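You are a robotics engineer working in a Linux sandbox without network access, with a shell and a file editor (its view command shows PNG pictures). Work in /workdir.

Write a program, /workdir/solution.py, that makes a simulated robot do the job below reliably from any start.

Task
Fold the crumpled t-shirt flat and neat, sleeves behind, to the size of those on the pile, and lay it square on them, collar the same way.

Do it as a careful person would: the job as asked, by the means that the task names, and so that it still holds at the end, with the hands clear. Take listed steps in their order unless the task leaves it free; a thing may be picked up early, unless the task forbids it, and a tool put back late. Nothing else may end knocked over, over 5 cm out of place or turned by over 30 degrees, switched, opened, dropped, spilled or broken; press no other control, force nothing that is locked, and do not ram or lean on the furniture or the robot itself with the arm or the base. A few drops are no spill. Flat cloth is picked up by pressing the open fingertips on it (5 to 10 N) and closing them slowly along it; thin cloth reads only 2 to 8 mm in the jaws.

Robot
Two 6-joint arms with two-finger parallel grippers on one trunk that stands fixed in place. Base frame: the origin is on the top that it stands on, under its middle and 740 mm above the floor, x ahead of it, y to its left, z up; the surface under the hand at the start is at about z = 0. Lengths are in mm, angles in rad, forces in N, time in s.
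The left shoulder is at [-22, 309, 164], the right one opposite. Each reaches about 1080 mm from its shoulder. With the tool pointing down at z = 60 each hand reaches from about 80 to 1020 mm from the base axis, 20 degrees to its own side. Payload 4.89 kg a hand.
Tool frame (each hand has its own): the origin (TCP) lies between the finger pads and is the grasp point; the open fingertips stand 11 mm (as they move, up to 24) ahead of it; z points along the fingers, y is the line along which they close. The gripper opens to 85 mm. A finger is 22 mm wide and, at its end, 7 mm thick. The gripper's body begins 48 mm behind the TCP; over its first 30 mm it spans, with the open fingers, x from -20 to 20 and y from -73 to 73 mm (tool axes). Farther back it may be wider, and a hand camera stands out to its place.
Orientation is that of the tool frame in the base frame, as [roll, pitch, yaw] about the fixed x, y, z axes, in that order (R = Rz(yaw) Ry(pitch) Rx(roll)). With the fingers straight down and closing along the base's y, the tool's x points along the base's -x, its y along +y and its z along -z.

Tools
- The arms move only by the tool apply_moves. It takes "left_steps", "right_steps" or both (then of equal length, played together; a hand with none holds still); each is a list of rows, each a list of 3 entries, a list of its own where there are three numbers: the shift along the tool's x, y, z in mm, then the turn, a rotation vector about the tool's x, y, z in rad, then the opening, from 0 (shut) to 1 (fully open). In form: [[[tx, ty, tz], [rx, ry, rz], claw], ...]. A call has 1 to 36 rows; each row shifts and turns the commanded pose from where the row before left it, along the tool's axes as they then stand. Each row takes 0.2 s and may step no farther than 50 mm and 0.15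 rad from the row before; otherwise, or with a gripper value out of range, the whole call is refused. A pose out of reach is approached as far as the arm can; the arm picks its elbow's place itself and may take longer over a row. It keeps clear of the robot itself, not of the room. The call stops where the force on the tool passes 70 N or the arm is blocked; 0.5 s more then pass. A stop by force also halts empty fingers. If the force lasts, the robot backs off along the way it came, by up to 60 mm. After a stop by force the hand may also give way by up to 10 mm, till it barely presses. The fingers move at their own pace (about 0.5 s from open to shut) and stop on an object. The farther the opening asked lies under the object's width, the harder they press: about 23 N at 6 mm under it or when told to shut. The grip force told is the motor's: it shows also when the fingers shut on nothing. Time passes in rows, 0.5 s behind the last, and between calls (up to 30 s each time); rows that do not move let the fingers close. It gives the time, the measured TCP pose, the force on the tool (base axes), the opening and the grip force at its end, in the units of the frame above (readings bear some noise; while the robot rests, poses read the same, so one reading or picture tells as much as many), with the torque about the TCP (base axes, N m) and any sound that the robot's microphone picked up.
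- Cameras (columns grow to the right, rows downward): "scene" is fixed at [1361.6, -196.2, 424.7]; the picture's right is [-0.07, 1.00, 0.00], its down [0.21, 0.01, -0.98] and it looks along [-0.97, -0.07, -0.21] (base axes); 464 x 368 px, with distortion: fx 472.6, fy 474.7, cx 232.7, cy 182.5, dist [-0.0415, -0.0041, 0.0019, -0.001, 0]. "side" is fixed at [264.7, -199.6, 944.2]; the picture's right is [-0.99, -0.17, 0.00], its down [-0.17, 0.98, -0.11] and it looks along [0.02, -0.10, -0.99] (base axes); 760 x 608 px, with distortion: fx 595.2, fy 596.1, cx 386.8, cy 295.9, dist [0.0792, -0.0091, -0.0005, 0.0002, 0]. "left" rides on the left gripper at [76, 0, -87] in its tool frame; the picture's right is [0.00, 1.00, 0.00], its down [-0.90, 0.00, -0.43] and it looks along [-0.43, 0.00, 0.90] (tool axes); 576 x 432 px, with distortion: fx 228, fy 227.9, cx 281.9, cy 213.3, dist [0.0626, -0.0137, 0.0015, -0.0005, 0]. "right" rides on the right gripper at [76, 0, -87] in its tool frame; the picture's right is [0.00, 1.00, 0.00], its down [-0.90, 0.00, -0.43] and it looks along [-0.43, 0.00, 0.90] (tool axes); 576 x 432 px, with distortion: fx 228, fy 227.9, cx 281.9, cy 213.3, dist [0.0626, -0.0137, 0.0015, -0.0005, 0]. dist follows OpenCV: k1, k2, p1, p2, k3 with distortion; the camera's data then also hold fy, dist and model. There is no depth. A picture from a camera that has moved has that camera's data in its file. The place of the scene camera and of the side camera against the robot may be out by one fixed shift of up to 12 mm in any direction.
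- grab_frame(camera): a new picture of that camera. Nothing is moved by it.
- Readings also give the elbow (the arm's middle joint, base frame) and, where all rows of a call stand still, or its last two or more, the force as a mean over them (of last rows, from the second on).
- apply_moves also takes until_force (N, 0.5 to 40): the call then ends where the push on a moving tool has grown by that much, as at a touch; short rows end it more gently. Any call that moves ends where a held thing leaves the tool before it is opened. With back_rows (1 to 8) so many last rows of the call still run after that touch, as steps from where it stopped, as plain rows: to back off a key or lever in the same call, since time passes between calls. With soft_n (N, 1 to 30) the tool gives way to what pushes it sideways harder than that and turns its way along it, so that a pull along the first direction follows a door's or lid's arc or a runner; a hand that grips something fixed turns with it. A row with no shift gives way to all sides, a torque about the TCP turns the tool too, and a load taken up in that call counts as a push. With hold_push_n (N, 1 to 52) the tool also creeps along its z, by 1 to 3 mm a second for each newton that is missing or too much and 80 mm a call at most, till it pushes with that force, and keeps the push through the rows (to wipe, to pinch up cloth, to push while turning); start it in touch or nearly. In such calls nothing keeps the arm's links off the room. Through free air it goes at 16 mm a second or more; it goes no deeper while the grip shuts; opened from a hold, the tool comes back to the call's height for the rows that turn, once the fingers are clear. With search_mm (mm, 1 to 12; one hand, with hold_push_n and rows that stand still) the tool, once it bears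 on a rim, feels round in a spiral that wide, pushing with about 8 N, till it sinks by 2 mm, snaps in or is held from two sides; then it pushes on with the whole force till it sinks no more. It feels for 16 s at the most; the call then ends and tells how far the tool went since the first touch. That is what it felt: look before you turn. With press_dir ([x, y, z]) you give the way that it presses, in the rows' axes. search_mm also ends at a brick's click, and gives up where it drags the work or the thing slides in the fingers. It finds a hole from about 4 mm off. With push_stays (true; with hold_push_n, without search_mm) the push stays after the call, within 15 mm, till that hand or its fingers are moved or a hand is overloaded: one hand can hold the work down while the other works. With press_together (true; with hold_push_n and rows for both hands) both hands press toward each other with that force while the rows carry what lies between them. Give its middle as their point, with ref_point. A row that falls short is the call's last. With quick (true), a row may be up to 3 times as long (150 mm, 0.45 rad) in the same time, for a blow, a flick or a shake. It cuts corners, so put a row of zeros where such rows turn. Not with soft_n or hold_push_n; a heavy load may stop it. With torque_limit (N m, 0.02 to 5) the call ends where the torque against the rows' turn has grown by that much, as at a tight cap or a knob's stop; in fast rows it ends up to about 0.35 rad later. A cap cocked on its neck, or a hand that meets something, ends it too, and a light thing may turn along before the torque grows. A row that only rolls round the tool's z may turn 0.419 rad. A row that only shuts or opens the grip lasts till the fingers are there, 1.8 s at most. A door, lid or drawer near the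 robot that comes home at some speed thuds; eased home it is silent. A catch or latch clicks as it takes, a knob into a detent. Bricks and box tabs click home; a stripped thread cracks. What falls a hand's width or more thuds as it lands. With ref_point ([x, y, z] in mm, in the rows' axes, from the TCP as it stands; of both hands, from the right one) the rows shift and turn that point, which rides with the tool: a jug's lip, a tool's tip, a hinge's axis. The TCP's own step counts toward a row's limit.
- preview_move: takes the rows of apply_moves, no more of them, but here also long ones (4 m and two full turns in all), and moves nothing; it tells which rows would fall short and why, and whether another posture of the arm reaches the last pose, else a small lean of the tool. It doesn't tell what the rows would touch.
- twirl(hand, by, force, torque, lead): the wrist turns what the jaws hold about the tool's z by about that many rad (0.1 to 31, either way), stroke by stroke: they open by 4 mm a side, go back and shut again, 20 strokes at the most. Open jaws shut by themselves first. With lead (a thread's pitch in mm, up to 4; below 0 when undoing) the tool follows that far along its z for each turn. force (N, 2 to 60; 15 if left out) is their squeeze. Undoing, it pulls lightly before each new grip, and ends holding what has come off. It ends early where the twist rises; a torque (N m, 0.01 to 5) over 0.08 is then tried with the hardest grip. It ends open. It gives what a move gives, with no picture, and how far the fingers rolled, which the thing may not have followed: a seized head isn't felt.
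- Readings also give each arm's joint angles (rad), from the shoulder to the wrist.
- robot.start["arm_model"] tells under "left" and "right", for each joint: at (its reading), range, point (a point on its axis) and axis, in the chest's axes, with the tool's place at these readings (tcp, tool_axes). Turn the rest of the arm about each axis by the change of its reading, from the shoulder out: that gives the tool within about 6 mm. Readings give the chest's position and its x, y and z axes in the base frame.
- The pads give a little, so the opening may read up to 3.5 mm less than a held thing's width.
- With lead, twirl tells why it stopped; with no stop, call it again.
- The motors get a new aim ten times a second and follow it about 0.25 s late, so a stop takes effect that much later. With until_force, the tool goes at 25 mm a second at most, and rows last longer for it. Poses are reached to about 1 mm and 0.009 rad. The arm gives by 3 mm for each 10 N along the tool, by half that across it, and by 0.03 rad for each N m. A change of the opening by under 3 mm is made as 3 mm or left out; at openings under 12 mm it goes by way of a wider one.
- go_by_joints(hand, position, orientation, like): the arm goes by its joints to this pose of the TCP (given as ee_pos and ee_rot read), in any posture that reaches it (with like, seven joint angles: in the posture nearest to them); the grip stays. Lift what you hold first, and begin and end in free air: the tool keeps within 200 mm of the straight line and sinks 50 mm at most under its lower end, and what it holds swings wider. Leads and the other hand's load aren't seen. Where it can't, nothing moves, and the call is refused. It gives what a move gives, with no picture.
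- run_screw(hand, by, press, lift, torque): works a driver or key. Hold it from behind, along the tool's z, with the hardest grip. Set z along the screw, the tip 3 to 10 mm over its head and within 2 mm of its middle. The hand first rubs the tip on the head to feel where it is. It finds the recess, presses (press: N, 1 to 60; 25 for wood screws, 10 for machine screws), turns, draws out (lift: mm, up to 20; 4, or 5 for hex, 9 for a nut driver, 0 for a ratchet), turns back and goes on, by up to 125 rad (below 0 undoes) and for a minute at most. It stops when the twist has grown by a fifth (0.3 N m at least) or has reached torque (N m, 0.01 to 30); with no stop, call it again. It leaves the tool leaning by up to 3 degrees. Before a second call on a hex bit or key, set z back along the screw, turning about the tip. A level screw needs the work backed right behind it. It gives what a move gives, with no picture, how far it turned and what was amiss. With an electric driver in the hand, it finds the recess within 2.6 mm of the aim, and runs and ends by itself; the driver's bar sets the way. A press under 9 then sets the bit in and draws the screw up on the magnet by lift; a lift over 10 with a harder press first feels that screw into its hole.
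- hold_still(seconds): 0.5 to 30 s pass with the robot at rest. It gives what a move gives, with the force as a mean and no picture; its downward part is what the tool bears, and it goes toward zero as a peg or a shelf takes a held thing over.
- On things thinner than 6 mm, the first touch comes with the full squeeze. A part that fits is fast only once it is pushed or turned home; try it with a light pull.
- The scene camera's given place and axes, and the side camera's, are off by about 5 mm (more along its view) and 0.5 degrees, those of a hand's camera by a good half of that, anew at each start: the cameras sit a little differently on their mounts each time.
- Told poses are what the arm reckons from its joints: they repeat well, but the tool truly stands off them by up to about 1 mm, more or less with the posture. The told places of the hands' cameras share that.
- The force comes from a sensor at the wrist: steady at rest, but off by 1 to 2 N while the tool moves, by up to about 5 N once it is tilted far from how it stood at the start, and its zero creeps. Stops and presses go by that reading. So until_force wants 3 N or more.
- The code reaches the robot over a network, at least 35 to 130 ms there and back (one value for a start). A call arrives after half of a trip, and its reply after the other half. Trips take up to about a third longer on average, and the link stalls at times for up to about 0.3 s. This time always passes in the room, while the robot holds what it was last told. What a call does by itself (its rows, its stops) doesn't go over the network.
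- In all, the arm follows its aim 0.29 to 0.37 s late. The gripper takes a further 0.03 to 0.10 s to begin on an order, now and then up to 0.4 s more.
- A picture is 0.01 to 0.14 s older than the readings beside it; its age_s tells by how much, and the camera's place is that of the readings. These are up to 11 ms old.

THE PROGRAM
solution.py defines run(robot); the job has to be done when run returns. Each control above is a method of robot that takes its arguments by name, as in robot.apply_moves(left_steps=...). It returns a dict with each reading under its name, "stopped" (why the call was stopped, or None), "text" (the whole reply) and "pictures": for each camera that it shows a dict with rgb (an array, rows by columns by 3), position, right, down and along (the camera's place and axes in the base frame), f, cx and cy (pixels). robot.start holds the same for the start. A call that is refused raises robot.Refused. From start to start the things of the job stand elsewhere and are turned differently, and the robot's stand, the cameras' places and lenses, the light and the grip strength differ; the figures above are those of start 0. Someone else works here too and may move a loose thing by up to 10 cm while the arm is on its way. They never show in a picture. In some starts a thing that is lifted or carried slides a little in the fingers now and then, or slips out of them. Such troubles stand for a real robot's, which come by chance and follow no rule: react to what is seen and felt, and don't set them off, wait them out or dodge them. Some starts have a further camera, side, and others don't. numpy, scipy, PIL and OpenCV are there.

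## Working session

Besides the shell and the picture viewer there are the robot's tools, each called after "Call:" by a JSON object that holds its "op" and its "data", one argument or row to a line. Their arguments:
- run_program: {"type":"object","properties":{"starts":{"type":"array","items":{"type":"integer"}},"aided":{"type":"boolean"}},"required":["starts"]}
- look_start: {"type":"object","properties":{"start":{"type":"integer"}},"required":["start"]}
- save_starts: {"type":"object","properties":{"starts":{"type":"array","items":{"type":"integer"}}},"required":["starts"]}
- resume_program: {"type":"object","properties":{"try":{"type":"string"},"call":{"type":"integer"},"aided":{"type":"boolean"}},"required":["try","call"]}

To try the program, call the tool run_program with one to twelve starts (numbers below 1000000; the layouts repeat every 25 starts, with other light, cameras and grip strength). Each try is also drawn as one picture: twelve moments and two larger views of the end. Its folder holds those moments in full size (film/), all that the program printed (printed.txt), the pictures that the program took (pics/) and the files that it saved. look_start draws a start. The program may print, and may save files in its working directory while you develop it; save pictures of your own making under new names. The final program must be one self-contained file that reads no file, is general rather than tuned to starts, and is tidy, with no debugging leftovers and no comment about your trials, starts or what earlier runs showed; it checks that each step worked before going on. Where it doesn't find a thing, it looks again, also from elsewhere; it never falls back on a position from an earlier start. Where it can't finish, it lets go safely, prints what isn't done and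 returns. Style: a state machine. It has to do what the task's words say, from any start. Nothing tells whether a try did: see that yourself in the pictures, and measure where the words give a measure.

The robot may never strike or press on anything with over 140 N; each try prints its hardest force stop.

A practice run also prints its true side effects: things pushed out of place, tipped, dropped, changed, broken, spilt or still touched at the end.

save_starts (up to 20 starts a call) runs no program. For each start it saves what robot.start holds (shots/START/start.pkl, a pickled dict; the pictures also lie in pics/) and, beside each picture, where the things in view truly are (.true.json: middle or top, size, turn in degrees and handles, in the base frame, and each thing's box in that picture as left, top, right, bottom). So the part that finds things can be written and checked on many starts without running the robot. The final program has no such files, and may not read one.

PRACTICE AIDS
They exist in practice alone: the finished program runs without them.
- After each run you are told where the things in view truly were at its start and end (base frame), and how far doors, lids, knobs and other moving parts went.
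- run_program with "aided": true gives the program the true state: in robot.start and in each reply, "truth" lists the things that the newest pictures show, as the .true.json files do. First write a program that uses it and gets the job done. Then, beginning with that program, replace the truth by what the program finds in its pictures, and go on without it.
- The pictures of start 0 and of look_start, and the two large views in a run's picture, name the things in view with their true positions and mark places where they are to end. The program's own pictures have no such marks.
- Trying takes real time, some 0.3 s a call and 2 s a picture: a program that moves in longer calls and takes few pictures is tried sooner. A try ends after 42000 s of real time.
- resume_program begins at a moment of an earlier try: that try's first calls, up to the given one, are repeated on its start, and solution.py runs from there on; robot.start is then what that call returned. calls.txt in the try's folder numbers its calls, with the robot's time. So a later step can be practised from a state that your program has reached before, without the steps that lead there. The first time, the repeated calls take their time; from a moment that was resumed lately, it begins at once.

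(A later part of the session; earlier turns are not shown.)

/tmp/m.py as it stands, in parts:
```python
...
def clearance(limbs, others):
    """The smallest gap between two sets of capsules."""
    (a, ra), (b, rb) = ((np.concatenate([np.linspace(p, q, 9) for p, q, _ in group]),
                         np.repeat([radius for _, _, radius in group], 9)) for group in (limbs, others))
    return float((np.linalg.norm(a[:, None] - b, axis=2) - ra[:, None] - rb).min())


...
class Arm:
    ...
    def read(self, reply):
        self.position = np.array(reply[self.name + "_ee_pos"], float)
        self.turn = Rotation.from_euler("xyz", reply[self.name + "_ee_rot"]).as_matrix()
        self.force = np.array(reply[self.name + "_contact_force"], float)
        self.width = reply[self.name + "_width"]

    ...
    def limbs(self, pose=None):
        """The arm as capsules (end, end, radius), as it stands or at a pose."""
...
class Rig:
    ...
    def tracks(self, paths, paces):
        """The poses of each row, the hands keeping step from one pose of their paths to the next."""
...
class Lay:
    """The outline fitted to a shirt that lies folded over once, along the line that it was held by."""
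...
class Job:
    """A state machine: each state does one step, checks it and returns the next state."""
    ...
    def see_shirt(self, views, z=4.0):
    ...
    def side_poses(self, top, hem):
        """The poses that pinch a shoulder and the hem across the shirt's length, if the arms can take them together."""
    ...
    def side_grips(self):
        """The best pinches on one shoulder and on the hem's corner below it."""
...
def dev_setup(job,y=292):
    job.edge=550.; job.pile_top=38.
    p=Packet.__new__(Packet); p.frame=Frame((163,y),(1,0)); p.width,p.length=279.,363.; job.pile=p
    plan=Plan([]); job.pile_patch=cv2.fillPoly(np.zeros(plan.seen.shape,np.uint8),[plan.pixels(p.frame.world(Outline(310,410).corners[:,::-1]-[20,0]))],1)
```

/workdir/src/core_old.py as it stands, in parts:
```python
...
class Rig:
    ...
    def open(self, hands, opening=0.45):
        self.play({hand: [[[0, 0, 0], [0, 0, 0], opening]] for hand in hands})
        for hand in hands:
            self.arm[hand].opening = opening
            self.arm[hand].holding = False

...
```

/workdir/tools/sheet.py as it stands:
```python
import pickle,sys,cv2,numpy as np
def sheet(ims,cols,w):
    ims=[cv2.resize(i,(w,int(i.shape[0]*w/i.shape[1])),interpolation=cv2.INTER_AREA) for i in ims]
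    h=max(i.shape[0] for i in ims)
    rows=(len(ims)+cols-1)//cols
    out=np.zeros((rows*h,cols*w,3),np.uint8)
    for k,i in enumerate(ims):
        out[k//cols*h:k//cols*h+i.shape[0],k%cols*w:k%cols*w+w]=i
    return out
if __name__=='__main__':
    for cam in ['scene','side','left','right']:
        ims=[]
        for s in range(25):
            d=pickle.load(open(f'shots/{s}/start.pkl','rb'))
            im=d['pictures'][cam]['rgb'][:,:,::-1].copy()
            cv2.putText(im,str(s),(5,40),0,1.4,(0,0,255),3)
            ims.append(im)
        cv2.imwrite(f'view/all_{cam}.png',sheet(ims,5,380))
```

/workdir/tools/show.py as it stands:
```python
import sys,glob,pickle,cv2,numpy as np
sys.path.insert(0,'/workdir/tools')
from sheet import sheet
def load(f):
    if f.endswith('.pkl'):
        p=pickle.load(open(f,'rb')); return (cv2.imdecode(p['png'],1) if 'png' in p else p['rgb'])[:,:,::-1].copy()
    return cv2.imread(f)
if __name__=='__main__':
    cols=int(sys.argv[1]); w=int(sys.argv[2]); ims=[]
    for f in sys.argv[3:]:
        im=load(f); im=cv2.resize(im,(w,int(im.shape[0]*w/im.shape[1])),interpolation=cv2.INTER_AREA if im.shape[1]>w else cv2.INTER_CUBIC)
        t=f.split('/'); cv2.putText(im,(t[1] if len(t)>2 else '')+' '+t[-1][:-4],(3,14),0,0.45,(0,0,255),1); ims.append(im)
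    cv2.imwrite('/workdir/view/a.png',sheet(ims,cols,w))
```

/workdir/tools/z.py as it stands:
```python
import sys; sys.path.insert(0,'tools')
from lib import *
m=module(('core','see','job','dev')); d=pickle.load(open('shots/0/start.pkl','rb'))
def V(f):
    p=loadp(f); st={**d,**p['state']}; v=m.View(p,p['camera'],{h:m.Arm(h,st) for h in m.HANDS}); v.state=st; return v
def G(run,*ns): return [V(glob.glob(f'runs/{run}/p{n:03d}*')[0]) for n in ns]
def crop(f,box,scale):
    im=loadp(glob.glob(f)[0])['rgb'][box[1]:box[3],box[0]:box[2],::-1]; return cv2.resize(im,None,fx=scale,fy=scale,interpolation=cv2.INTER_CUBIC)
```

View /workdir/view/a.png

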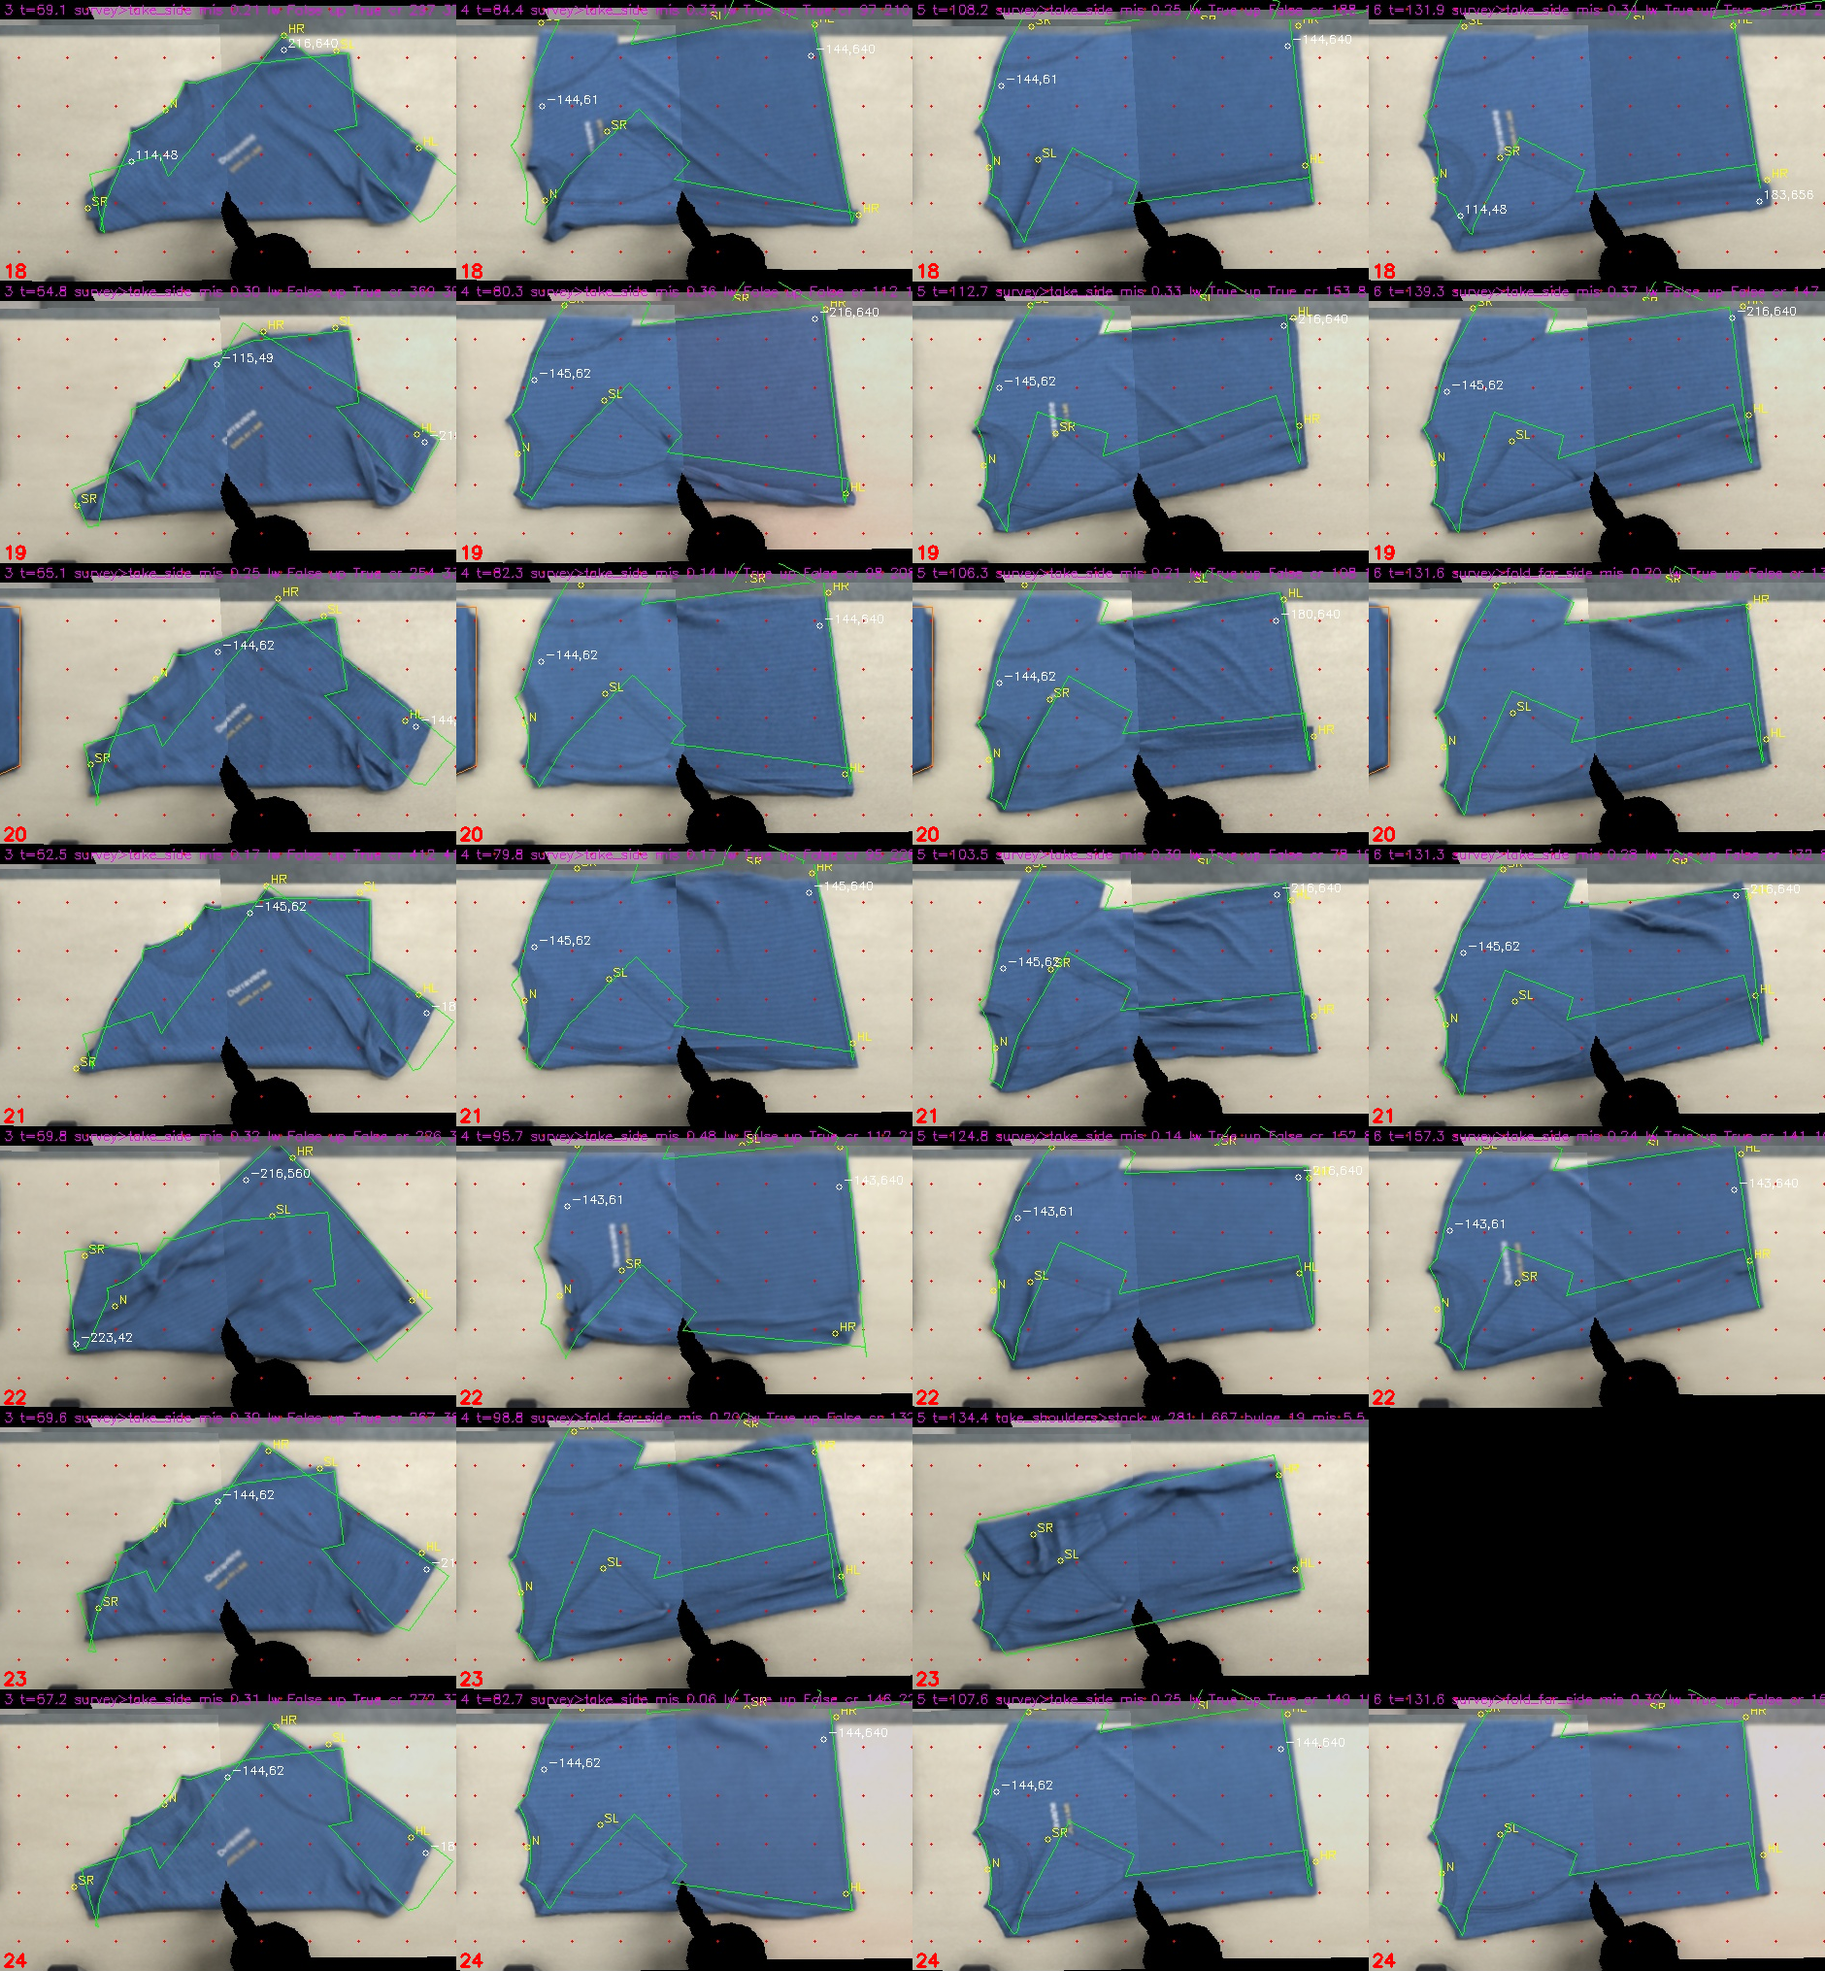

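```bash
cd /workdir; grep -h "text:" runs/016_start*/log.txt | cut -c1-420 | sort | uniq -c | sort -rn | head -20; grep -c "text:" runs/016_start*/log.txt; cat tools/kin.py; cat > /tmp/a.py <<'E'
exec(open('tools/z.py').read())
vs=G('016_start13',9,10)
st=vs[0].state
print({k:v for k,v in st.items() if 'joint' in k or 'elbow' in k or 'ee_' in k})
vs=G('016_start13',11,12)
st=vs[0].state
print({k:v for k,v in st.items() if 'joint' in k or 'elbow' in k or 'ee_' in k})
E
python /tmp/a.py; sed -n 35,45p runs/016_start13/calls.txt | cut -c1-900
```

```text
      2      text: right hand out of reach, approached as far as the arm can: row 4 (row 4: the arm would meet the other arm; short by 3.0 mm and 0.0 rad)
      1      text: right hand out of reach, approached as far as the arm can: row 5 (row 5: the arm would meet the other arm; short by 21.0 mm and 0.0 rad)
      1      text: right hand out of reach, approached as far as the arm can: row 4 (row 4: the arm would meet the other arm; short by 5.0 mm and 0.0 rad)
      1      text: left hand out of reach, approached as far as the arm can: row 6 (row 6: the arm would meet the other arm; short by 49.0 mm and 0.209 rad) | right hand out of reach, approached as far as the arm can: row 6 (row 6: the arm would meet the other arm; short by 49.0 mm and 0.175 rad)
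      1      text: left hand out of reach, approached as far as the arm can: row 6 (row 6: the arm would meet the other arm; short by 49.0 mm and 0.192 rad) | right hand out of reach, approached as far as the arm can: row 6 (row 6: the arm would meet the other arm; short by 49.0 mm and 0.175 rad)
      1      text: left hand out of reach, approached as far as the arm can: row 5 (row 5: the arm would meet the other arm; short by 7.0 mm and 0.035 rad)
      1      text: left hand out of reach, approached as far as the arm can: row 5 (row 5: the arm would meet the other arm; short by 12.0 mm and 0.0 rad) | right hand out of reach, approached as far as the arm can: row 5 (row 5: the arm would meet the other arm; short by 12.0 mm and 0.0 rad)
      1      text: left hand out of reach, approached as far as the arm can: row 4 (row 4: the arm would meet the other arm; short by 45.0 mm and 0.157 rad) | right hand out of reach, approached as far as the arm can: row 4 (row 4: the arm would meet the other arm; short by 34.0 mm and 0.105 rad)
runs/016_start13/log.txt:8
runs/016_start14/log.txt:0
runs/016_start15/log.txt:0
runs/016_start16/log.txt:0
runs/016_start17/log.txt:0
runs/016_start18/log.txt:1
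runs/016_start19/log.txt:0
runs/016_start20/log.txt:0
runs/016_start21/log.txt:0
runs/016_start22/log.txt:0
runs/016_start23/log.txt:0
runs/016_start24/log.txt:0
import numpy as np,pickle
from scipy.spatial.transform import Rotation as Rot
def down(yaw=0.0,pitch=0.0,roll=0.0):
    return (Rot.from_euler('z',yaw)*Rot.from_euler('y',-pitch)*Rot.from_euler('x',roll)).as_matrix()@np.diag([-1.,1,-1])
class Kin:
    def __init__(s,m,chest):
        idx=[0,1,3,4,5,6]
        s.at=np.array(m['at'])[idx]; s.rng=np.array(m['range'])[idx]; s.pt=np.array(m['point'])[idx]+chest; s.ax=np.array(m['axis'])[idx]
        s.ax/=np.linalg.norm(s.ax,axis=1)[:,None]
        s.tcp=np.array(m['tcp'])+chest; s.R=np.array(m['tool_axes']).T
    def fk(s,q):
        R=np.eye(3); t=np.zeros(3); P=[];A=[]
        for i in range(6):
            P.append(R@s.pt[i]+t); A.append(R@s.ax[i])
            r=Rot.from_rotvec(s.ax[i]*(q[i]-s.at[i])).as_matrix()
            t=t+R@(s.pt[i]-r@s.pt[i]); R=R@r
        return R@s.tcp+t,R@s.R,np.array(P),np.array(A)
    def ik(s,p,R,q=None):
        q=s.at.copy() if q is None else q.copy()
        for it in range(100):
            pp,RR,P,A=s.fk(q)
            e=np.r_[p-pp,300*Rot.from_matrix(R@RR.T).as_rotvec()]
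            if np.linalg.norm(e)<0.5: break
            J=np.r_[np.cross(A,pp-P).T,300*A.T]
            dq=J.T@np.linalg.solve(J@J.T+100*np.eye(6),e)
            q=np.clip(q+dq*min(1,0.3/np.abs(dq).max()),s.rng[:,0],s.rng[:,1])
        return q,np.linalg.norm(e)
d=pickle.load(open('/workdir/shots/0/start.pkl','rb'))
K={h:Kin(d['arm_model'][h],np.array(d['chest position'])) for h in ('left','right')}
def zmax(h,x,y,R):
    q=None;best=None
    for z in range(100,1300,20):
        q,e=K[h].ik(np.array([x,y,z],float),R,q)
        if e<2 and q[2]>0.3: best=z
        elif best: break
    return best
if __name__=='__main__':
    for pitch in (0,0.5,1.0,1.57):
        print('pitch',pitch)
        for x in (200,350,500,650,800):
            print(x,'R',[zmax('right',x,y,down(0,pitch)) for y in (-800,-600,-400,-200,0,200,400)],'L',[zmax('left',x,y,down(0,pitch)) for y in (-600,-400,-200,0,200,400)])
{'left_ee_pos': [299.9, -78.8, 556.1], 'left_ee_rot': [-3.138, 0.005, 3.138], 'left_joint angles': [0.88, 0.272, 0.0, 0.691, 0.969, 1.574, 0.876], 'left_elbow': [127.2, 327.8, 573.0], 'right_ee_pos': [329.9, -578.4, 557.5], 'right_ee_rot': [-3.135, -0.002, 3.133], 'right_joint angles': [-0.969, -0.321, 0.0, 1.258, 0.942, 1.576, -0.962], 'right_elbow': [-9.9, -306.1, 567.0], "left joints allow a turn about the tool's z of": [3.84, -2.094], "right joints allow a turn about the tool's z of": [4.014, -2.094]}
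{'left_ee_pos': [301.1, -79.0, 559.1], 'left_ee_rot': [3.136, 0.004, -3.142], 'left_joint angles': [0.88, 0.29, 0.0, 0.654, 0.942, 1.576, 0.88], 'left_elbow': [132.1, 322.0, 571.0], 'right_ee_pos': [330.1, -579.3, 559.1], 'right_ee_rot': [-3.14, 0.0, -3.14], 'right_joint angles': [-0.974, -0.316, 0.0, 1.25, 0.935, 1.571, -0.976], 'right_elbow': [-8.0, -306.8, 567.8], "left joints allow a turn about the tool's z of": [3.84, -2.094], "right joints allow a turn about the tool's z of": [4.014, -2.094]}
35 86.6 s grab_frame
36 86.7 s grab_frame
37 89.1 s apply_moves
38 91.8 s apply_moves
39 93.3 s apply_moves
40 96.0 s apply_moves
41 97.7 s apply_moves
42 100.4 s apply_moves
43 101.6 s apply_moves
44 104.2 s apply_moves
45 104.2 s grab_frame
```

```bash
cd /workdir; grep -B3 -A2 "text:" runs/016_start18/log.txt | cut -c1-250; cat > /tmp/a.py <<'E'
exec(open('tools/z.py').read())
from kin import K
import math
class R: start={**d}
for run,ns,held,pts in (('016_start13',(9,10),[(174,-38),(174,-670)],[(146,62),(180,640)]),):
    vs=G(run,*ns); R.start={**d,**vs[1].state}
    job=m.Job(R); m.dev_setup(job,294)
    job.sight=job.see_shirt(vs); job.lay=m.Lay(job.sight,np.array(held,float),np.array(pts,float))
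    g=job.side_grips(); P=job.side_poses(*g); print(g,P)
    paths={hand: [pose + [0, 0, lift, 0, 0, 0] for lift in (130, 24, 0)] for hand, pose in P.items()}
    tr=job.rig.tracks(paths,[95,55,12])
    for a,b in zip(tr['left'],tr['right']):
        LA,LB=job.left.limbs(a),job.right.limbs(b)
        c=[(round(m.clearance([x],[y])),i,j) for i,x in enumerate(LA) for j,y in enumerate(LB)]
        print(a.round(2),b.round(2),sorted(c)[:3])
    print([ (x[0].round(),x[1].round()) for x in job.right.limbs(tr['right'][6])])
    print([ (x[0].round(),x[1].round()) for x in job.left.limbs(tr['left'][6])])
E
python /tmp/a.py
```

```text
   6 t=131.9 survey>take_side mis 0.34 lw True up True cr 208 216
-- take_side at call 54
#55 [ 7714] t=134.4 take_side n=10  L[229 -62 333] w35.2 F[-0.2 -0.3 0.3] R[254 -630 322] w35.5 F[-0.2 0.1 0.5] 
     text: left hand out of reach, approached as far as the arm can: row 4 (row 4: the arm would meet the other arm; short by 45.0 mm and 0.157 rad) | right hand out of reach, approached as far as the arm can: row 4 (row 4: the arm would meet the oth
#56 [ 7721] t=137.2 take_side n=9 push L[229 -62 319] w0.0 F[-0.3 0.1 -0.1] R[254 -630 310] w0.0 F[-0.1 -0.2 0.6] 
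#57 [ 7726] t=138.6 take_side n=5  L[230 -62 328] w40.8 F[-0.6 0.0 0.5] R[254 -630 318] w40.8 F[-0.6 0.1 0.4] STOP stopped in row 4 (left hand): the arm was blocked (arm near the other arm); the commanded 
(Grip(point=array([134.81192 ,  35.381317], dtype=float32), place=array([180., -38.]), half=0, cost=90.0), Grip(point=array([180., 640.]), place=array([ 226.04575098, -645.35777541]), half=1, cost=np.float64(2.9897792634163087))) {'left': array([180.        , -38.        ,  30.        ,  -1.68387183,
         0.        ,   0.        ]), 'right': array([ 2.26045751e+02, -6.45357775e+02,  3.00000000e+01, -1.41601468e+00,
        0.00000000e+00,  4.00000000e-02])}
[299.9 -78.8 556.1  -0.    0.   -0. ] [ 3.299e+02 -5.784e+02  5.575e+02 -1.000e-02 -0.000e+00 -1.000e-02] [(93, 8, 3), (110, 9, 3), (122, 7, 3)]
[ 2.8277e+02 -7.2970e+01  4.9951e+02 -2.4000e-01  0.0000e+00 -0.0000e+00] [ 3.1506e+02 -5.8797e+02  5.0071e+02 -2.1000e-01 -0.0000e+00  0.0000e+00] [(73, 8, 3), (75, 9, 3), (90, 7, 3)]
[265.64 -67.14 442.93  -0.48   0.    -0.  ] [ 3.0023e+02 -5.9753e+02  4.4393e+02 -4.1000e-01 -0.0000e+00  1.0000e-02] [(49, 9, 3), (62, 7, 3), (65, 8, 3)]
[248.51 -61.31 386.34  -0.72   0.    -0.  ] [ 2.8539e+02 -6.0710e+02  3.8714e+02 -6.1000e-01 -0.0000e+00  1.0000e-02] [(37, 7, 3), (40, 9, 3), (57, 9, 2)]
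[231.39 -55.49 329.76  -0.96   0.    -0.  ] [ 2.7055e+02 -6.1666e+02  3.3036e+02 -8.1000e-01 -0.0000e+00  2.0000e-02] [(13, 7, 3), (21, 6, 3), (43, 7, 2)]
[214.26 -49.66 273.17  -1.2    0.    -0.  ] [ 2.5572e+02 -6.2623e+02  2.7357e+02 -1.0100e+00 -0.0000e+00  3.0000e-02] [(-3, 6, 3), (-3, 7, 3), (23, 7, 2)]
[197.13 -43.83 216.59  -1.44   0.    -0.  ] [ 2.4088e+02 -6.3579e+02  2.1679e+02 -1.2100e+00 -0.0000e+00  3.0000e-02] [(4, 7, 3), (13, 6, 3), (23, 7, 2)]
[180.   -38.   160.    -1.68   0.     0.  ] [ 2.2605e+02 -6.4536e+02  1.6000e+02 -1.4200e+00  0.0000e+00  4.0000e-02] [(58, 7, 3), (69, 7, 2), (74, 6, 3)]
[180.   -38.   107.    -1.68   0.     0.  ] [ 2.2605e+02 -6.4536e+02  1.0700e+02 -1.4200e+00  0.0000e+00  4.0000e-02] [(126, 7, 2), (127, 7, 3), (135, 6, 2)]
[180.   -38.    54.    -1.68   0.     0.  ] [ 2.2605e+02 -6.4536e+02  5.4000e+01 -1.4200e+00  0.0000e+00  4.0000e-02] [(187, 7, 2), (195, 6, 2), (220, 7, 3)]
[180.   -38.    42.    -1.68   0.     0.  ] [ 2.2605e+02 -6.4536e+02  4.2000e+01 -1.4200e+00  0.0000e+00  4.0000e-02] [(201, 7, 2), (207, 6, 2), (243, 7, 1)]
[180.   -38.    30.    -1.68   0.     0.  ] [ 2.2605e+02 -6.4536e+02  3.0000e+01 -1.4200e+00  0.0000e+00  4.0000e-02] [(214, 7, 2), (220, 6, 2), (243, 7, 1)]
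[(array([  60., -420.,    0.]), array([  60., -420.,  184.])), (array([  60., -420.,  164.]), array([ 220., -388.,  164.])), (array([ 195., -393.,  164.]), array([ 149., -165.,  520.])), (array([ 174., -160.,  520.]), array([  21., -191.,  520.])), (array([  21., -191.,  520.]), array([  98., -571.,  462.])), (array([  78., -575.,  462.]), array([ 221., -546.,  462.])), (array([ 217., -526.,  463.]), array([ 241., -644.,  459.])), (array([ 241., -645.,  484.]), array([ 241., -639.,  307.])), (array([ 214., -568.,  309.]), array([ 241., -639.,  307.])), (array([ 199., -653.,  276.]), array([ 283., -622.,  277.])), (array([ 241., -638.,  277.]), array([ 241., -635.,  207.]))]
[(array([ 60., 420.,   0.]), array([ 60., 420., 184.])), (array([ 60., 420., 164.]), array([-78., 333., 164.])), (array([-56., 346., 164.]), array([-59., 350., 589.])), (array([-80., 337., 589.]), array([ 52., 420., 589.])), (array([ 52., 420., 589.]), array([250., 108., 459.])), (array([267., 119., 459.]), array([143.,  41., 459.])), (array([133.,  58., 458.]), array([197., -44., 459.])), (array([197., -44., 484.]), array([197., -44., 307.])), (array([187.,  32., 307.]), array([197., -44., 307.])), (array([152., -49., 277.]), array([242., -38., 277.])), (array([197., -44., 277.]), array([197., -44., 207.]))]
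```

```bash
cd /workdir; cp src/job.py src/job_V1.py; cp src/see.py src/see_V1.py; grep -h "survey>" runs/016_start*/log.txt | grep "lw True" | cut -c1-120 | head -40; for n in 14 18 20 21 22 24; do echo == $n; grep -E "survey>|push|spread n=1 .*w3[56]" runs/016_start$n/log.txt | cut -c1-150 | tail -12; done
```

```text
   4 t=86.5 survey>take_side mis 0.10 lw True up False cr 134 238
   5 t=104.2 survey>take_side mis 0.10 lw True up False cr 134 238
   6 t=122.3 survey>take_side mis 0.10 lw True up False cr 131 240
   7 t=141.3 survey>take_side mis 0.10 lw True up False cr 134 237
   4 t=85.6 survey>take_side mis 0.16 lw True up False cr 119 181
   5 t=112.2 survey>take_side mis 0.23 lw True up True cr 178 120
   6 t=134.6 survey>take_side mis 0.22 lw True up False cr 179 124
   7 t=160.7 survey>take_side mis 0.26 lw True up True cr 178 121
   4 t=78.2 survey>take_side mis 0.19 lw True up False cr 130 82
   5 t=100.6 survey>take_side mis 0.27 lw True up True cr 143 93
   6 t=128.0 survey>take_side mis 0.24 lw True up False cr 129 86
   7 t=149.2 survey>take_side mis 0.29 lw True up True cr 134 100
   4 t=76.3 survey>take_side mis 0.14 lw True up False cr 131 240
   5 t=95.7 survey>take_side mis 0.20 lw True up False cr 119 160
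   6 t=116.9 survey>take_side mis 0.25 lw True up True cr 145 107
   7 t=147.2 survey>fold_far_side mis 0.28 lw True up False cr 133 106
   4 t=84.4 survey>take_side mis 0.33 lw True up True cr 97 210
   5 t=108.2 survey>take_side mis 0.25 lw True up False cr 188 184
   6 t=131.9 survey>take_side mis 0.34 lw True up True cr 208 216
   5 t=112.7 survey>take_side mis 0.33 lw True up True cr 153 81
   4 t=82.3 survey>take_side mis 0.14 lw True up False cr 98 208
   5 t=106.3 survey>take_side mis 0.21 lw True up False cr 108 126
   6 t=131.6 survey>fold_far_side mis 0.20 lw True up False cr 134 103
   4 t=79.8 survey>take_side mis 0.17 lw True up False cr 95 228
   5 t=103.5 survey>take_side mis 0.30 lw True up False cr 78 102
   6 t=131.3 survey>take_side mis 0.28 lw True up False cr 132 89
   7 t=159.4 survey>take_side mis 0.21 lw True up True cr 139 110
   5 t=124.8 survey>take_side mis 0.14 lw True up False cr 152 83
   6 t=157.3 survey>take_side mis 0.24 lw True up True cr 141 109
   4 t=98.8 survey>fold_far_side mis 0.20 lw True up False cr 132 94
   4 t=82.7 survey>take_side mis 0.06 lw True up False cr 146 222
   5 t=107.6 survey>take_side mis 0.25 lw True up True cr 149 153
   6 t=131.6 survey>fold_far_side mis 0.30 lw True up False cr 153 126
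== 14
#28 [ 4604] t=72.3 take_side n=9 push L[424 -311 27] w6.5 F[0.6 0.5 6.7] R[298 -711 28] w6.8 F[0.6 1.3 6.3] 
#33 [ 5334] t=82.7 spread n=1  L[174 -39 33] w35.6 F[-0.4 -0.7 0.2] R[173 -668 34] w35.9 F[0.3 -0.8 0.1] 
   4 t=85.6 survey>take_side mis 0.16 lw True up False cr 119 181
#38 [ 6225] t=96.5 take_side n=9 push L[444 -46 26] w3.5 F[-1.8 0.0 7.6] R[525 -634 26] w6.5 F[0.2 0.0 7.2] 
#43 [ 6980] t=109.1 spread n=1  L[118 -56 35] w35.6 F[0.0 -0.5 0.3] R[296 -644 35] w35.9 F[0.8 -2.0 -0.2] 
   5 t=112.2 survey>take_side mis 0.23 lw True up True cr 178 120
#48 [ 7368] t=119.6 take_side n=9 push L[426 -29 27] w4.1 F[-0.7 -0.3 7.0] R[525 -610 27] w3.2 F[1.6 -0.3 5.6] 
#53 [ 8144] t=131.6 spread n=1  L[118 -58 34] w35.6 F[0.5 -0.1 0.4] R[280 -648 35] w35.6 F[0.1 -1.8 0.2] 
   6 t=134.6 survey>take_side mis 0.22 lw True up False cr 179 124
#58 [ 8504] t=145.7 take_side n=9 push L[431 -40 27] w6.8 F[0.1 -0.1 6.5] R[530 -628 27] w3.2 F[1.4 0.0 6.2] 
#63 [ 8845] t=157.7 spread n=1  L[119 -52 34] w35.1 F[-0.2 -0.5 0.3] R[295 -643 34] w35.9 F[0.6 -1.2 1.0] 
   7 t=160.7 survey>take_side mis 0.26 lw True up True cr 178 121
== 18
   3 t=59.1 survey>take_side mis 0.21 lw False up True cr 297 373
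#28 [ 4534] t=71.0 take_side n=9 push L[286 -132 27] w5.1 F[-0.5 -0.2 6.8] R[516 -445 28] w6.4 F[-0.4 -0.7 7.2] 
#33 [ 5316] t=81.5 spread n=1  L[174 -16 33] w36.0 F[0.2 -0.2 -0.3] R[173 -670 34] w35.2 F[0.1 0.3 0.2] 
   4 t=84.4 survey>take_side mis 0.33 lw True up True cr 97 210
#38 [ 5930] t=95.7 take_side n=9 push L[400 -37 26] w4.0 F[1.2 -0.5 7.1] R[504 -591 27] w2.9 F[0.4 -0.8 7.4] 
#42 [ 6446] t=105.1 spread n=1  L[122 -85 34] w35.5 F[0.0 -0.5 -0.1] R[206 -668 34] w35.5 F[0.0 0.4 0.4] 
   5 t=108.2 survey>take_side mis 0.25 lw True up False cr 188 184
#47 [ 7162] t=119.9 take_side n=9 push L[442 -45 26] w6.1 F[-0.5 -0.3 6.8] R[525 -633 27] w2.9 F[0.1 -0.7 7.3] 
#51 [ 7631] t=129.0 spread n=1  L[118 -54 34] w35.2 F[0.1 0.1 -0.2] R[206 -668 34] w35.5 F[-0.2 -0.1 0.5] 
   6 t=131.9 survey>take_side mis 0.34 lw True up True cr 208 216
#56 [ 7721] t=137.2 take_side n=9 push L[229 -62 319] w0.0 F[-0.3 0.1 -0.1] R[254 -630 310] w0.0 F[-0.1 -0.2 0.6] 
   7 t=142.0 survey>draw_out
== 20
#33 [ 5095] t=79.1 spread n=1  L[173 -39 32] w35.7 F[0.4 -0.2 0.1] R[173 -669 34] w36.0 F[-0.2 -0.2 1.1] 
   4 t=82.3 survey>take_side mis 0.14 lw True up False cr 98 208
#38 [ 5817] t=93.8 take_side n=9 push L[417 -35 26] w6.3 F[-0.4 0.3 7.4] R[489 -608 26] w3.3 F[-1.2 0.6 8.0] 
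#42 [ 6382] t=103.2 spread n=1  L[120 -71 35] w35.1 F[0.4 -0.1 0.4] R[205 -667 34] w36.3 F[0.6 0.0 0.4] 
   5 t=106.3 survey>take_side mis 0.21 lw True up False cr 108 126
#47 [ 6667] t=112.6 take_side n=9 push L[370 -40 26] w3.3 F[0.2 -1.3 7.2] R[499 -610 26] w2.4 F[-0.2 0.2 5.9] 
#49 [ 7010] t=117.8 take_side n=9 push L[370 -40 26] w3.3 F[0.0 -1.5 7.2] R[498 -604 26] w3.3 F[-1.4 0.2 8.1] 
#54 [ 7613] t=128.6 spread n=1  L[120 -64 34] w36.0 F[0.7 -0.1 -0.1] R[262 -654 35] w35.1 F[-0.5 -0.6 0.8] 
   6 t=131.6 survey>fold_far_side mis 0.20 lw True up False cr 134 103
#59 [ 8056] t=142.6 fold_far_side n=9 push L[529 -119 26] w2.1 F[0.1 -1.3 7.8] R[519 -618 26] w6.0 F[-0.7 0.7 7.6] 
#61 [ 8267] t=147.2 fold_far_side n=9 push L[522 -120 26] w3.3 F[-0.7 -0.4 8.1] R[519 -618 26] w6.0 F[-0.6 0.3 7.8] 
#71 [ 8855] t=171.2 take_shoulders n=9 push L[137 -64 28] w5.7 F[-0.1 0.0 6.7] R[358 -34 28] w6.0 F[-0.8 -0.8 8.2] 
== 21
#33 [ 5387] t=77.0 spread n=1  L[174 -38 33] w35.2 F[0.0 -1.0 0.4] R[175 -668 34] w35.2 F[0.0 0.1 -0.7] 
   4 t=79.8 survey>take_side mis 0.17 lw True up False cr 95 228
#38 [ 6074] t=90.9 take_side n=9 push L[408 -22 26] w6.4 F[-0.3 -1.6 7.3] R[521 -588 27] w2.8 F[-0.6 0.0 6.9] 
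#42 [ 6507] t=100.3 spread n=1  L[120 -72 35] w36.0 F[0.3 -0.5 0.2] R[205 -666 33] w36.0 F[0.7 0.7 0.1] 
   5 t=103.5 survey>take_side mis 0.30 lw True up False cr 78 102
#47 [ 6866] t=110.6 take_side n=9 push L[364 -49 26] w3.2 F[0.2 -1.7 7.7] R[516 -613 27] w2.4 F[-0.9 0.7 7.0] 
#49 [ 7174] t=115.7 take_side n=9 push L[364 -49 26] w3.2 F[0.2 -1.4 8.0] R[508 -608 27] w2.8 F[2.2 0.8 7.2] 
#54 [ 7793] t=128.1 spread n=1  L[120 -64 34] w36.4 F[-0.3 -0.7 0.8] R[312 -639 35] w35.6 F[0.0 0.1 -1.0] 
   6 t=131.3 survey>take_side mis 0.28 lw True up False cr 132 89
#59 [ 8253] t=143.8 take_side n=9 push L[396 -55 26] w5.6 F[0.3 -1.5 6.5] R[513 -617 27] w2.8 F[0.5 -0.7 7.6] 
#64 [ 8675] t=156.3 spread n=1  L[121 -75 33] w36.4 F[0.3 -0.8 0.5] R[313 -640 36] w35.6 F[-0.6 0.4 -1.2] 
   7 t=159.4 survey>take_side mis 0.21 lw True up True cr 139 110
== 22
#24 [ 3387] t=56.9 spread n=1  L[175 5 34] w36.1 F[-0.4 0.2 0.3] R[174 -668 34] w35.6 F[0.0 0.3 -0.4] 
   3 t=59.8 survey>take_side mis 0.32 lw False up False cr 226 377
#29 [ 4397] t=72.6 take_side n=9 push L[170 -17 29] w6.4 F[0.3 -0.1 7.2] R[508 -368 26] w2.4 F[-0.6 -1.5 7.2] 
#31 [ 5313] t=82.6 take_side n=9 push L[170 -17 29] w6.4 F[0.3 -0.1 7.3] R[504 -373 26] w5.9 F[1.0 0.9 7.5] 
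#35 [ 5950] t=92.6 spread n=1  L[175 -86 37] w36.1 F[-0.4 0.3 0.2] R[173 -639 32] w35.6 F[0.0 1.3 1.2] 
   4 t=95.7 survey>take_side mis 0.48 lw False up True cr 112 210
#40 [ 6852] t=112.3 take_side n=9 push L[455 -90 27] w4.4 F[0.8 0.6 5.5] R[492 -650 27] w5.5 F[-0.3 -0.1 6.8] 
#44 [ 7365] t=121.8 spread n=1  L[123 -85 32] w35.6 F[-1.0 0.5 -0.5] R[206 -666 32] w35.6 F[-0.3 0.3 -0.3] 
   5 t=124.8 survey>take_side mis 0.14 lw True up False cr 152 83
#49 [ 8131] t=141.4 take_side n=9 push L[430 -78 26] w4.4 F[0.0 -0.5 5.4] R[514 -655 26] w3.3 F[-1.5 1.0 7.2] 
#54 [ 8571] t=154.1 spread n=1  L[120 -66 34] w35.2 F[-0.3 0.5 -0.7] R[334 -631 35] w36.1 F[-0.8 0.9 0.7] 
   6 t=157.3 survey>take_side mis 0.24 lw True up True cr 141 109
== 24
#34 [ 5387] t=80.0 spread n=1  L[174 -37 33] w35.5 F[-0.1 0.2 -0.4] R[172 -669 35] w35.2 F[0.0 0.0 0.4] 
   4 t=82.7 survey>take_side mis 0.06 lw True up False cr 146 222
#39 [ 5763] t=90.2 take_side n=9 push L[455 -42 26] w3.6 F[0.0 -0.4 6.0] R[516 -618 26] w2.4 F[0.9 0.8 7.2] 
#41 [ 6210] t=95.5 take_side n=9 push L[455 -42 26] w3.6 F[-0.2 -0.3 6.3] R[514 -612 26] w4.1 F[0.5 -0.1 7.2] 
#45 [ 6724] t=104.6 spread n=1  L[121 -68 33] w35.2 F[0.5 0.0 0.1] R[206 -667 34] w35.5 F[0.2 -0.1 0.3] 
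   5 t=107.6 survey>take_side mis 0.25 lw True up True cr 149 153
#50 [ 7414] t=119.3 take_side n=9 push L[407 -34 26] w5.6 F[0.5 -0.2 6.5] R[496 -619 26] w3.6 F[0.0 0.7 7.2] 
#54 [ 8020] t=128.5 spread n=1  L[118 -56 33] w35.2 F[0.6 0.0 -0.2] R[205 -668 34] w35.5 F[0.1 -0.1 0.4] 
   6 t=131.6 survey>fold_far_side mis 0.30 lw True up False cr 153 126
#59 [ 8223] t=137.8 fold_far_side n=9 push L[535 -92 26] w2.4 F[-0.2 -1.4 7.2] R[534 -612 26] w3.6 F[0.5 0.3 7.2] 
#61 [ 8421] t=142.7 fold_far_side n=9 push L[528 -92 26] w3.2 F[-1.5 1.3 8.3] R[534 -612 26] w3.6 F[0.6 0.3 7.1] 
#71 [ 8950] t=165.1 take_shoulders n=9 push L[147 -59 28] w7.1 F[0.7 -1.3 7.5] R[374 -22 28] w7.7 F[-1.0 -1.9 8.0] 
```

```bash
cd /workdir; grep -h "   pile" runs/016_start*/log.txt | awk '!s[$0]++' | head -30; python - <<'E'
import json
for n in range(13,25):
    t=json.load(open(f'/workdir/shots/{n}/pics/000_side.true.json'))['things'] if __import__('os').path.exists(f'/workdir/shots/{n}/pics/000_side.true.json') else json.load(open(f'/workdir/shots/{n}/pics/000_scene.true.json'))['things']
    print(n,[(x['name'],x.get('size')) for x in t if 'shirt' in x['name'] or 'pile' in x['name']])
E
python tools/show.py 2 900 runs/016_start14/v05.jpg runs/016_start14/v06.jpg runs/016_start18/v05.jpg runs/016_start18/v06.jpg runs/016_start21/v05.jpg runs/016_start24/v06.jpg
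```

```text
   pile [[349. 294.]] 0.1 281 366 top 38.4 edge 545.0
   pile [[349. 296.]] 0.7 281 367 top 38.9 edge 561.0
   pile [[345. 291.]] 0.5 279 364 top 38.3 edge 553.0
   pile [[345. 294.]] 0.6 277 361 top 38.5 edge 549.0
   pile [[344. 295.]] 0.6 278 363 top 38.8 edge 549.0
   pile [[345. 295.]] 0.6 278 362 top 38.8 edge 549.0
   pile [[346. 294.]] 0.5 277 362 top 37.7 edge 549.0
   pile [[342. 291.]] 0.2 279 363 top 38.6 edge 607.0
   pile [[346. 237.]] 0.2 279 364 top 38.2 edge 549.0
   pile [[346. 238.]] 0.2 279 363 top 38.2 edge 549.0
   pile [[347. 292.]] 0.5 279 364 top 37.4 edge 551.0
   pile [[352. 287.]] 0.6 276 359 top 38.8 edge 559.0
   pile [[347. 292.]] 0.8 279 364 top 38.8 edge 555.0
   pile [[347. 293.]] 0.9 279 364 top 38.8 edge 555.0
   pile [[348. 292.]] 0.8 278 362 top 38.5 edge 553.0
   pile [[349. 293.]] 0.7 279 363 top 38.5 edge 553.0
13 [('blue work t-shirt', None)]
14 [('blue work t-shirt', None), ('folded blue t-shirt', [286.0, 372.0, 20.0]), ('folded blue t-shirt', [286.0, 372.0, 20.0])]
15 [('blue work t-shirt', None), ('folded blue t-shirt', [286.0, 372.0, 20.0]), ('folded blue t-shirt', [286.0, 372.0, 20.0])]
16 [('blue work t-shirt', None), ('folded blue t-shirt', [286.0, 372.0, 20.0]), ('folded blue t-shirt', [286.0, 372.0, 20.0])]
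17 [('blue work t-shirt', None), ('folded blue t-shirt', [286.0, 372.0, 20.0])]
18 [('blue work t-shirt', None), ('folded blue t-shirt', [286.0, 372.0, 20.0])]
19 [('blue work t-shirt', None)]
20 [('blue work t-shirt', None), ('folded blue t-shirt', [286.0, 372.0, 20.0]), ('folded blue t-shirt', [286.0, 372.0, 20.0])]
21 [('blue work t-shirt', None)]
22 [('blue work t-shirt', None)]
23 [('blue work t-shirt', None), ('folded blue t-shirt', [286.0, 372.0, 20.0])]
24 [('blue work t-shirt', None)]
```

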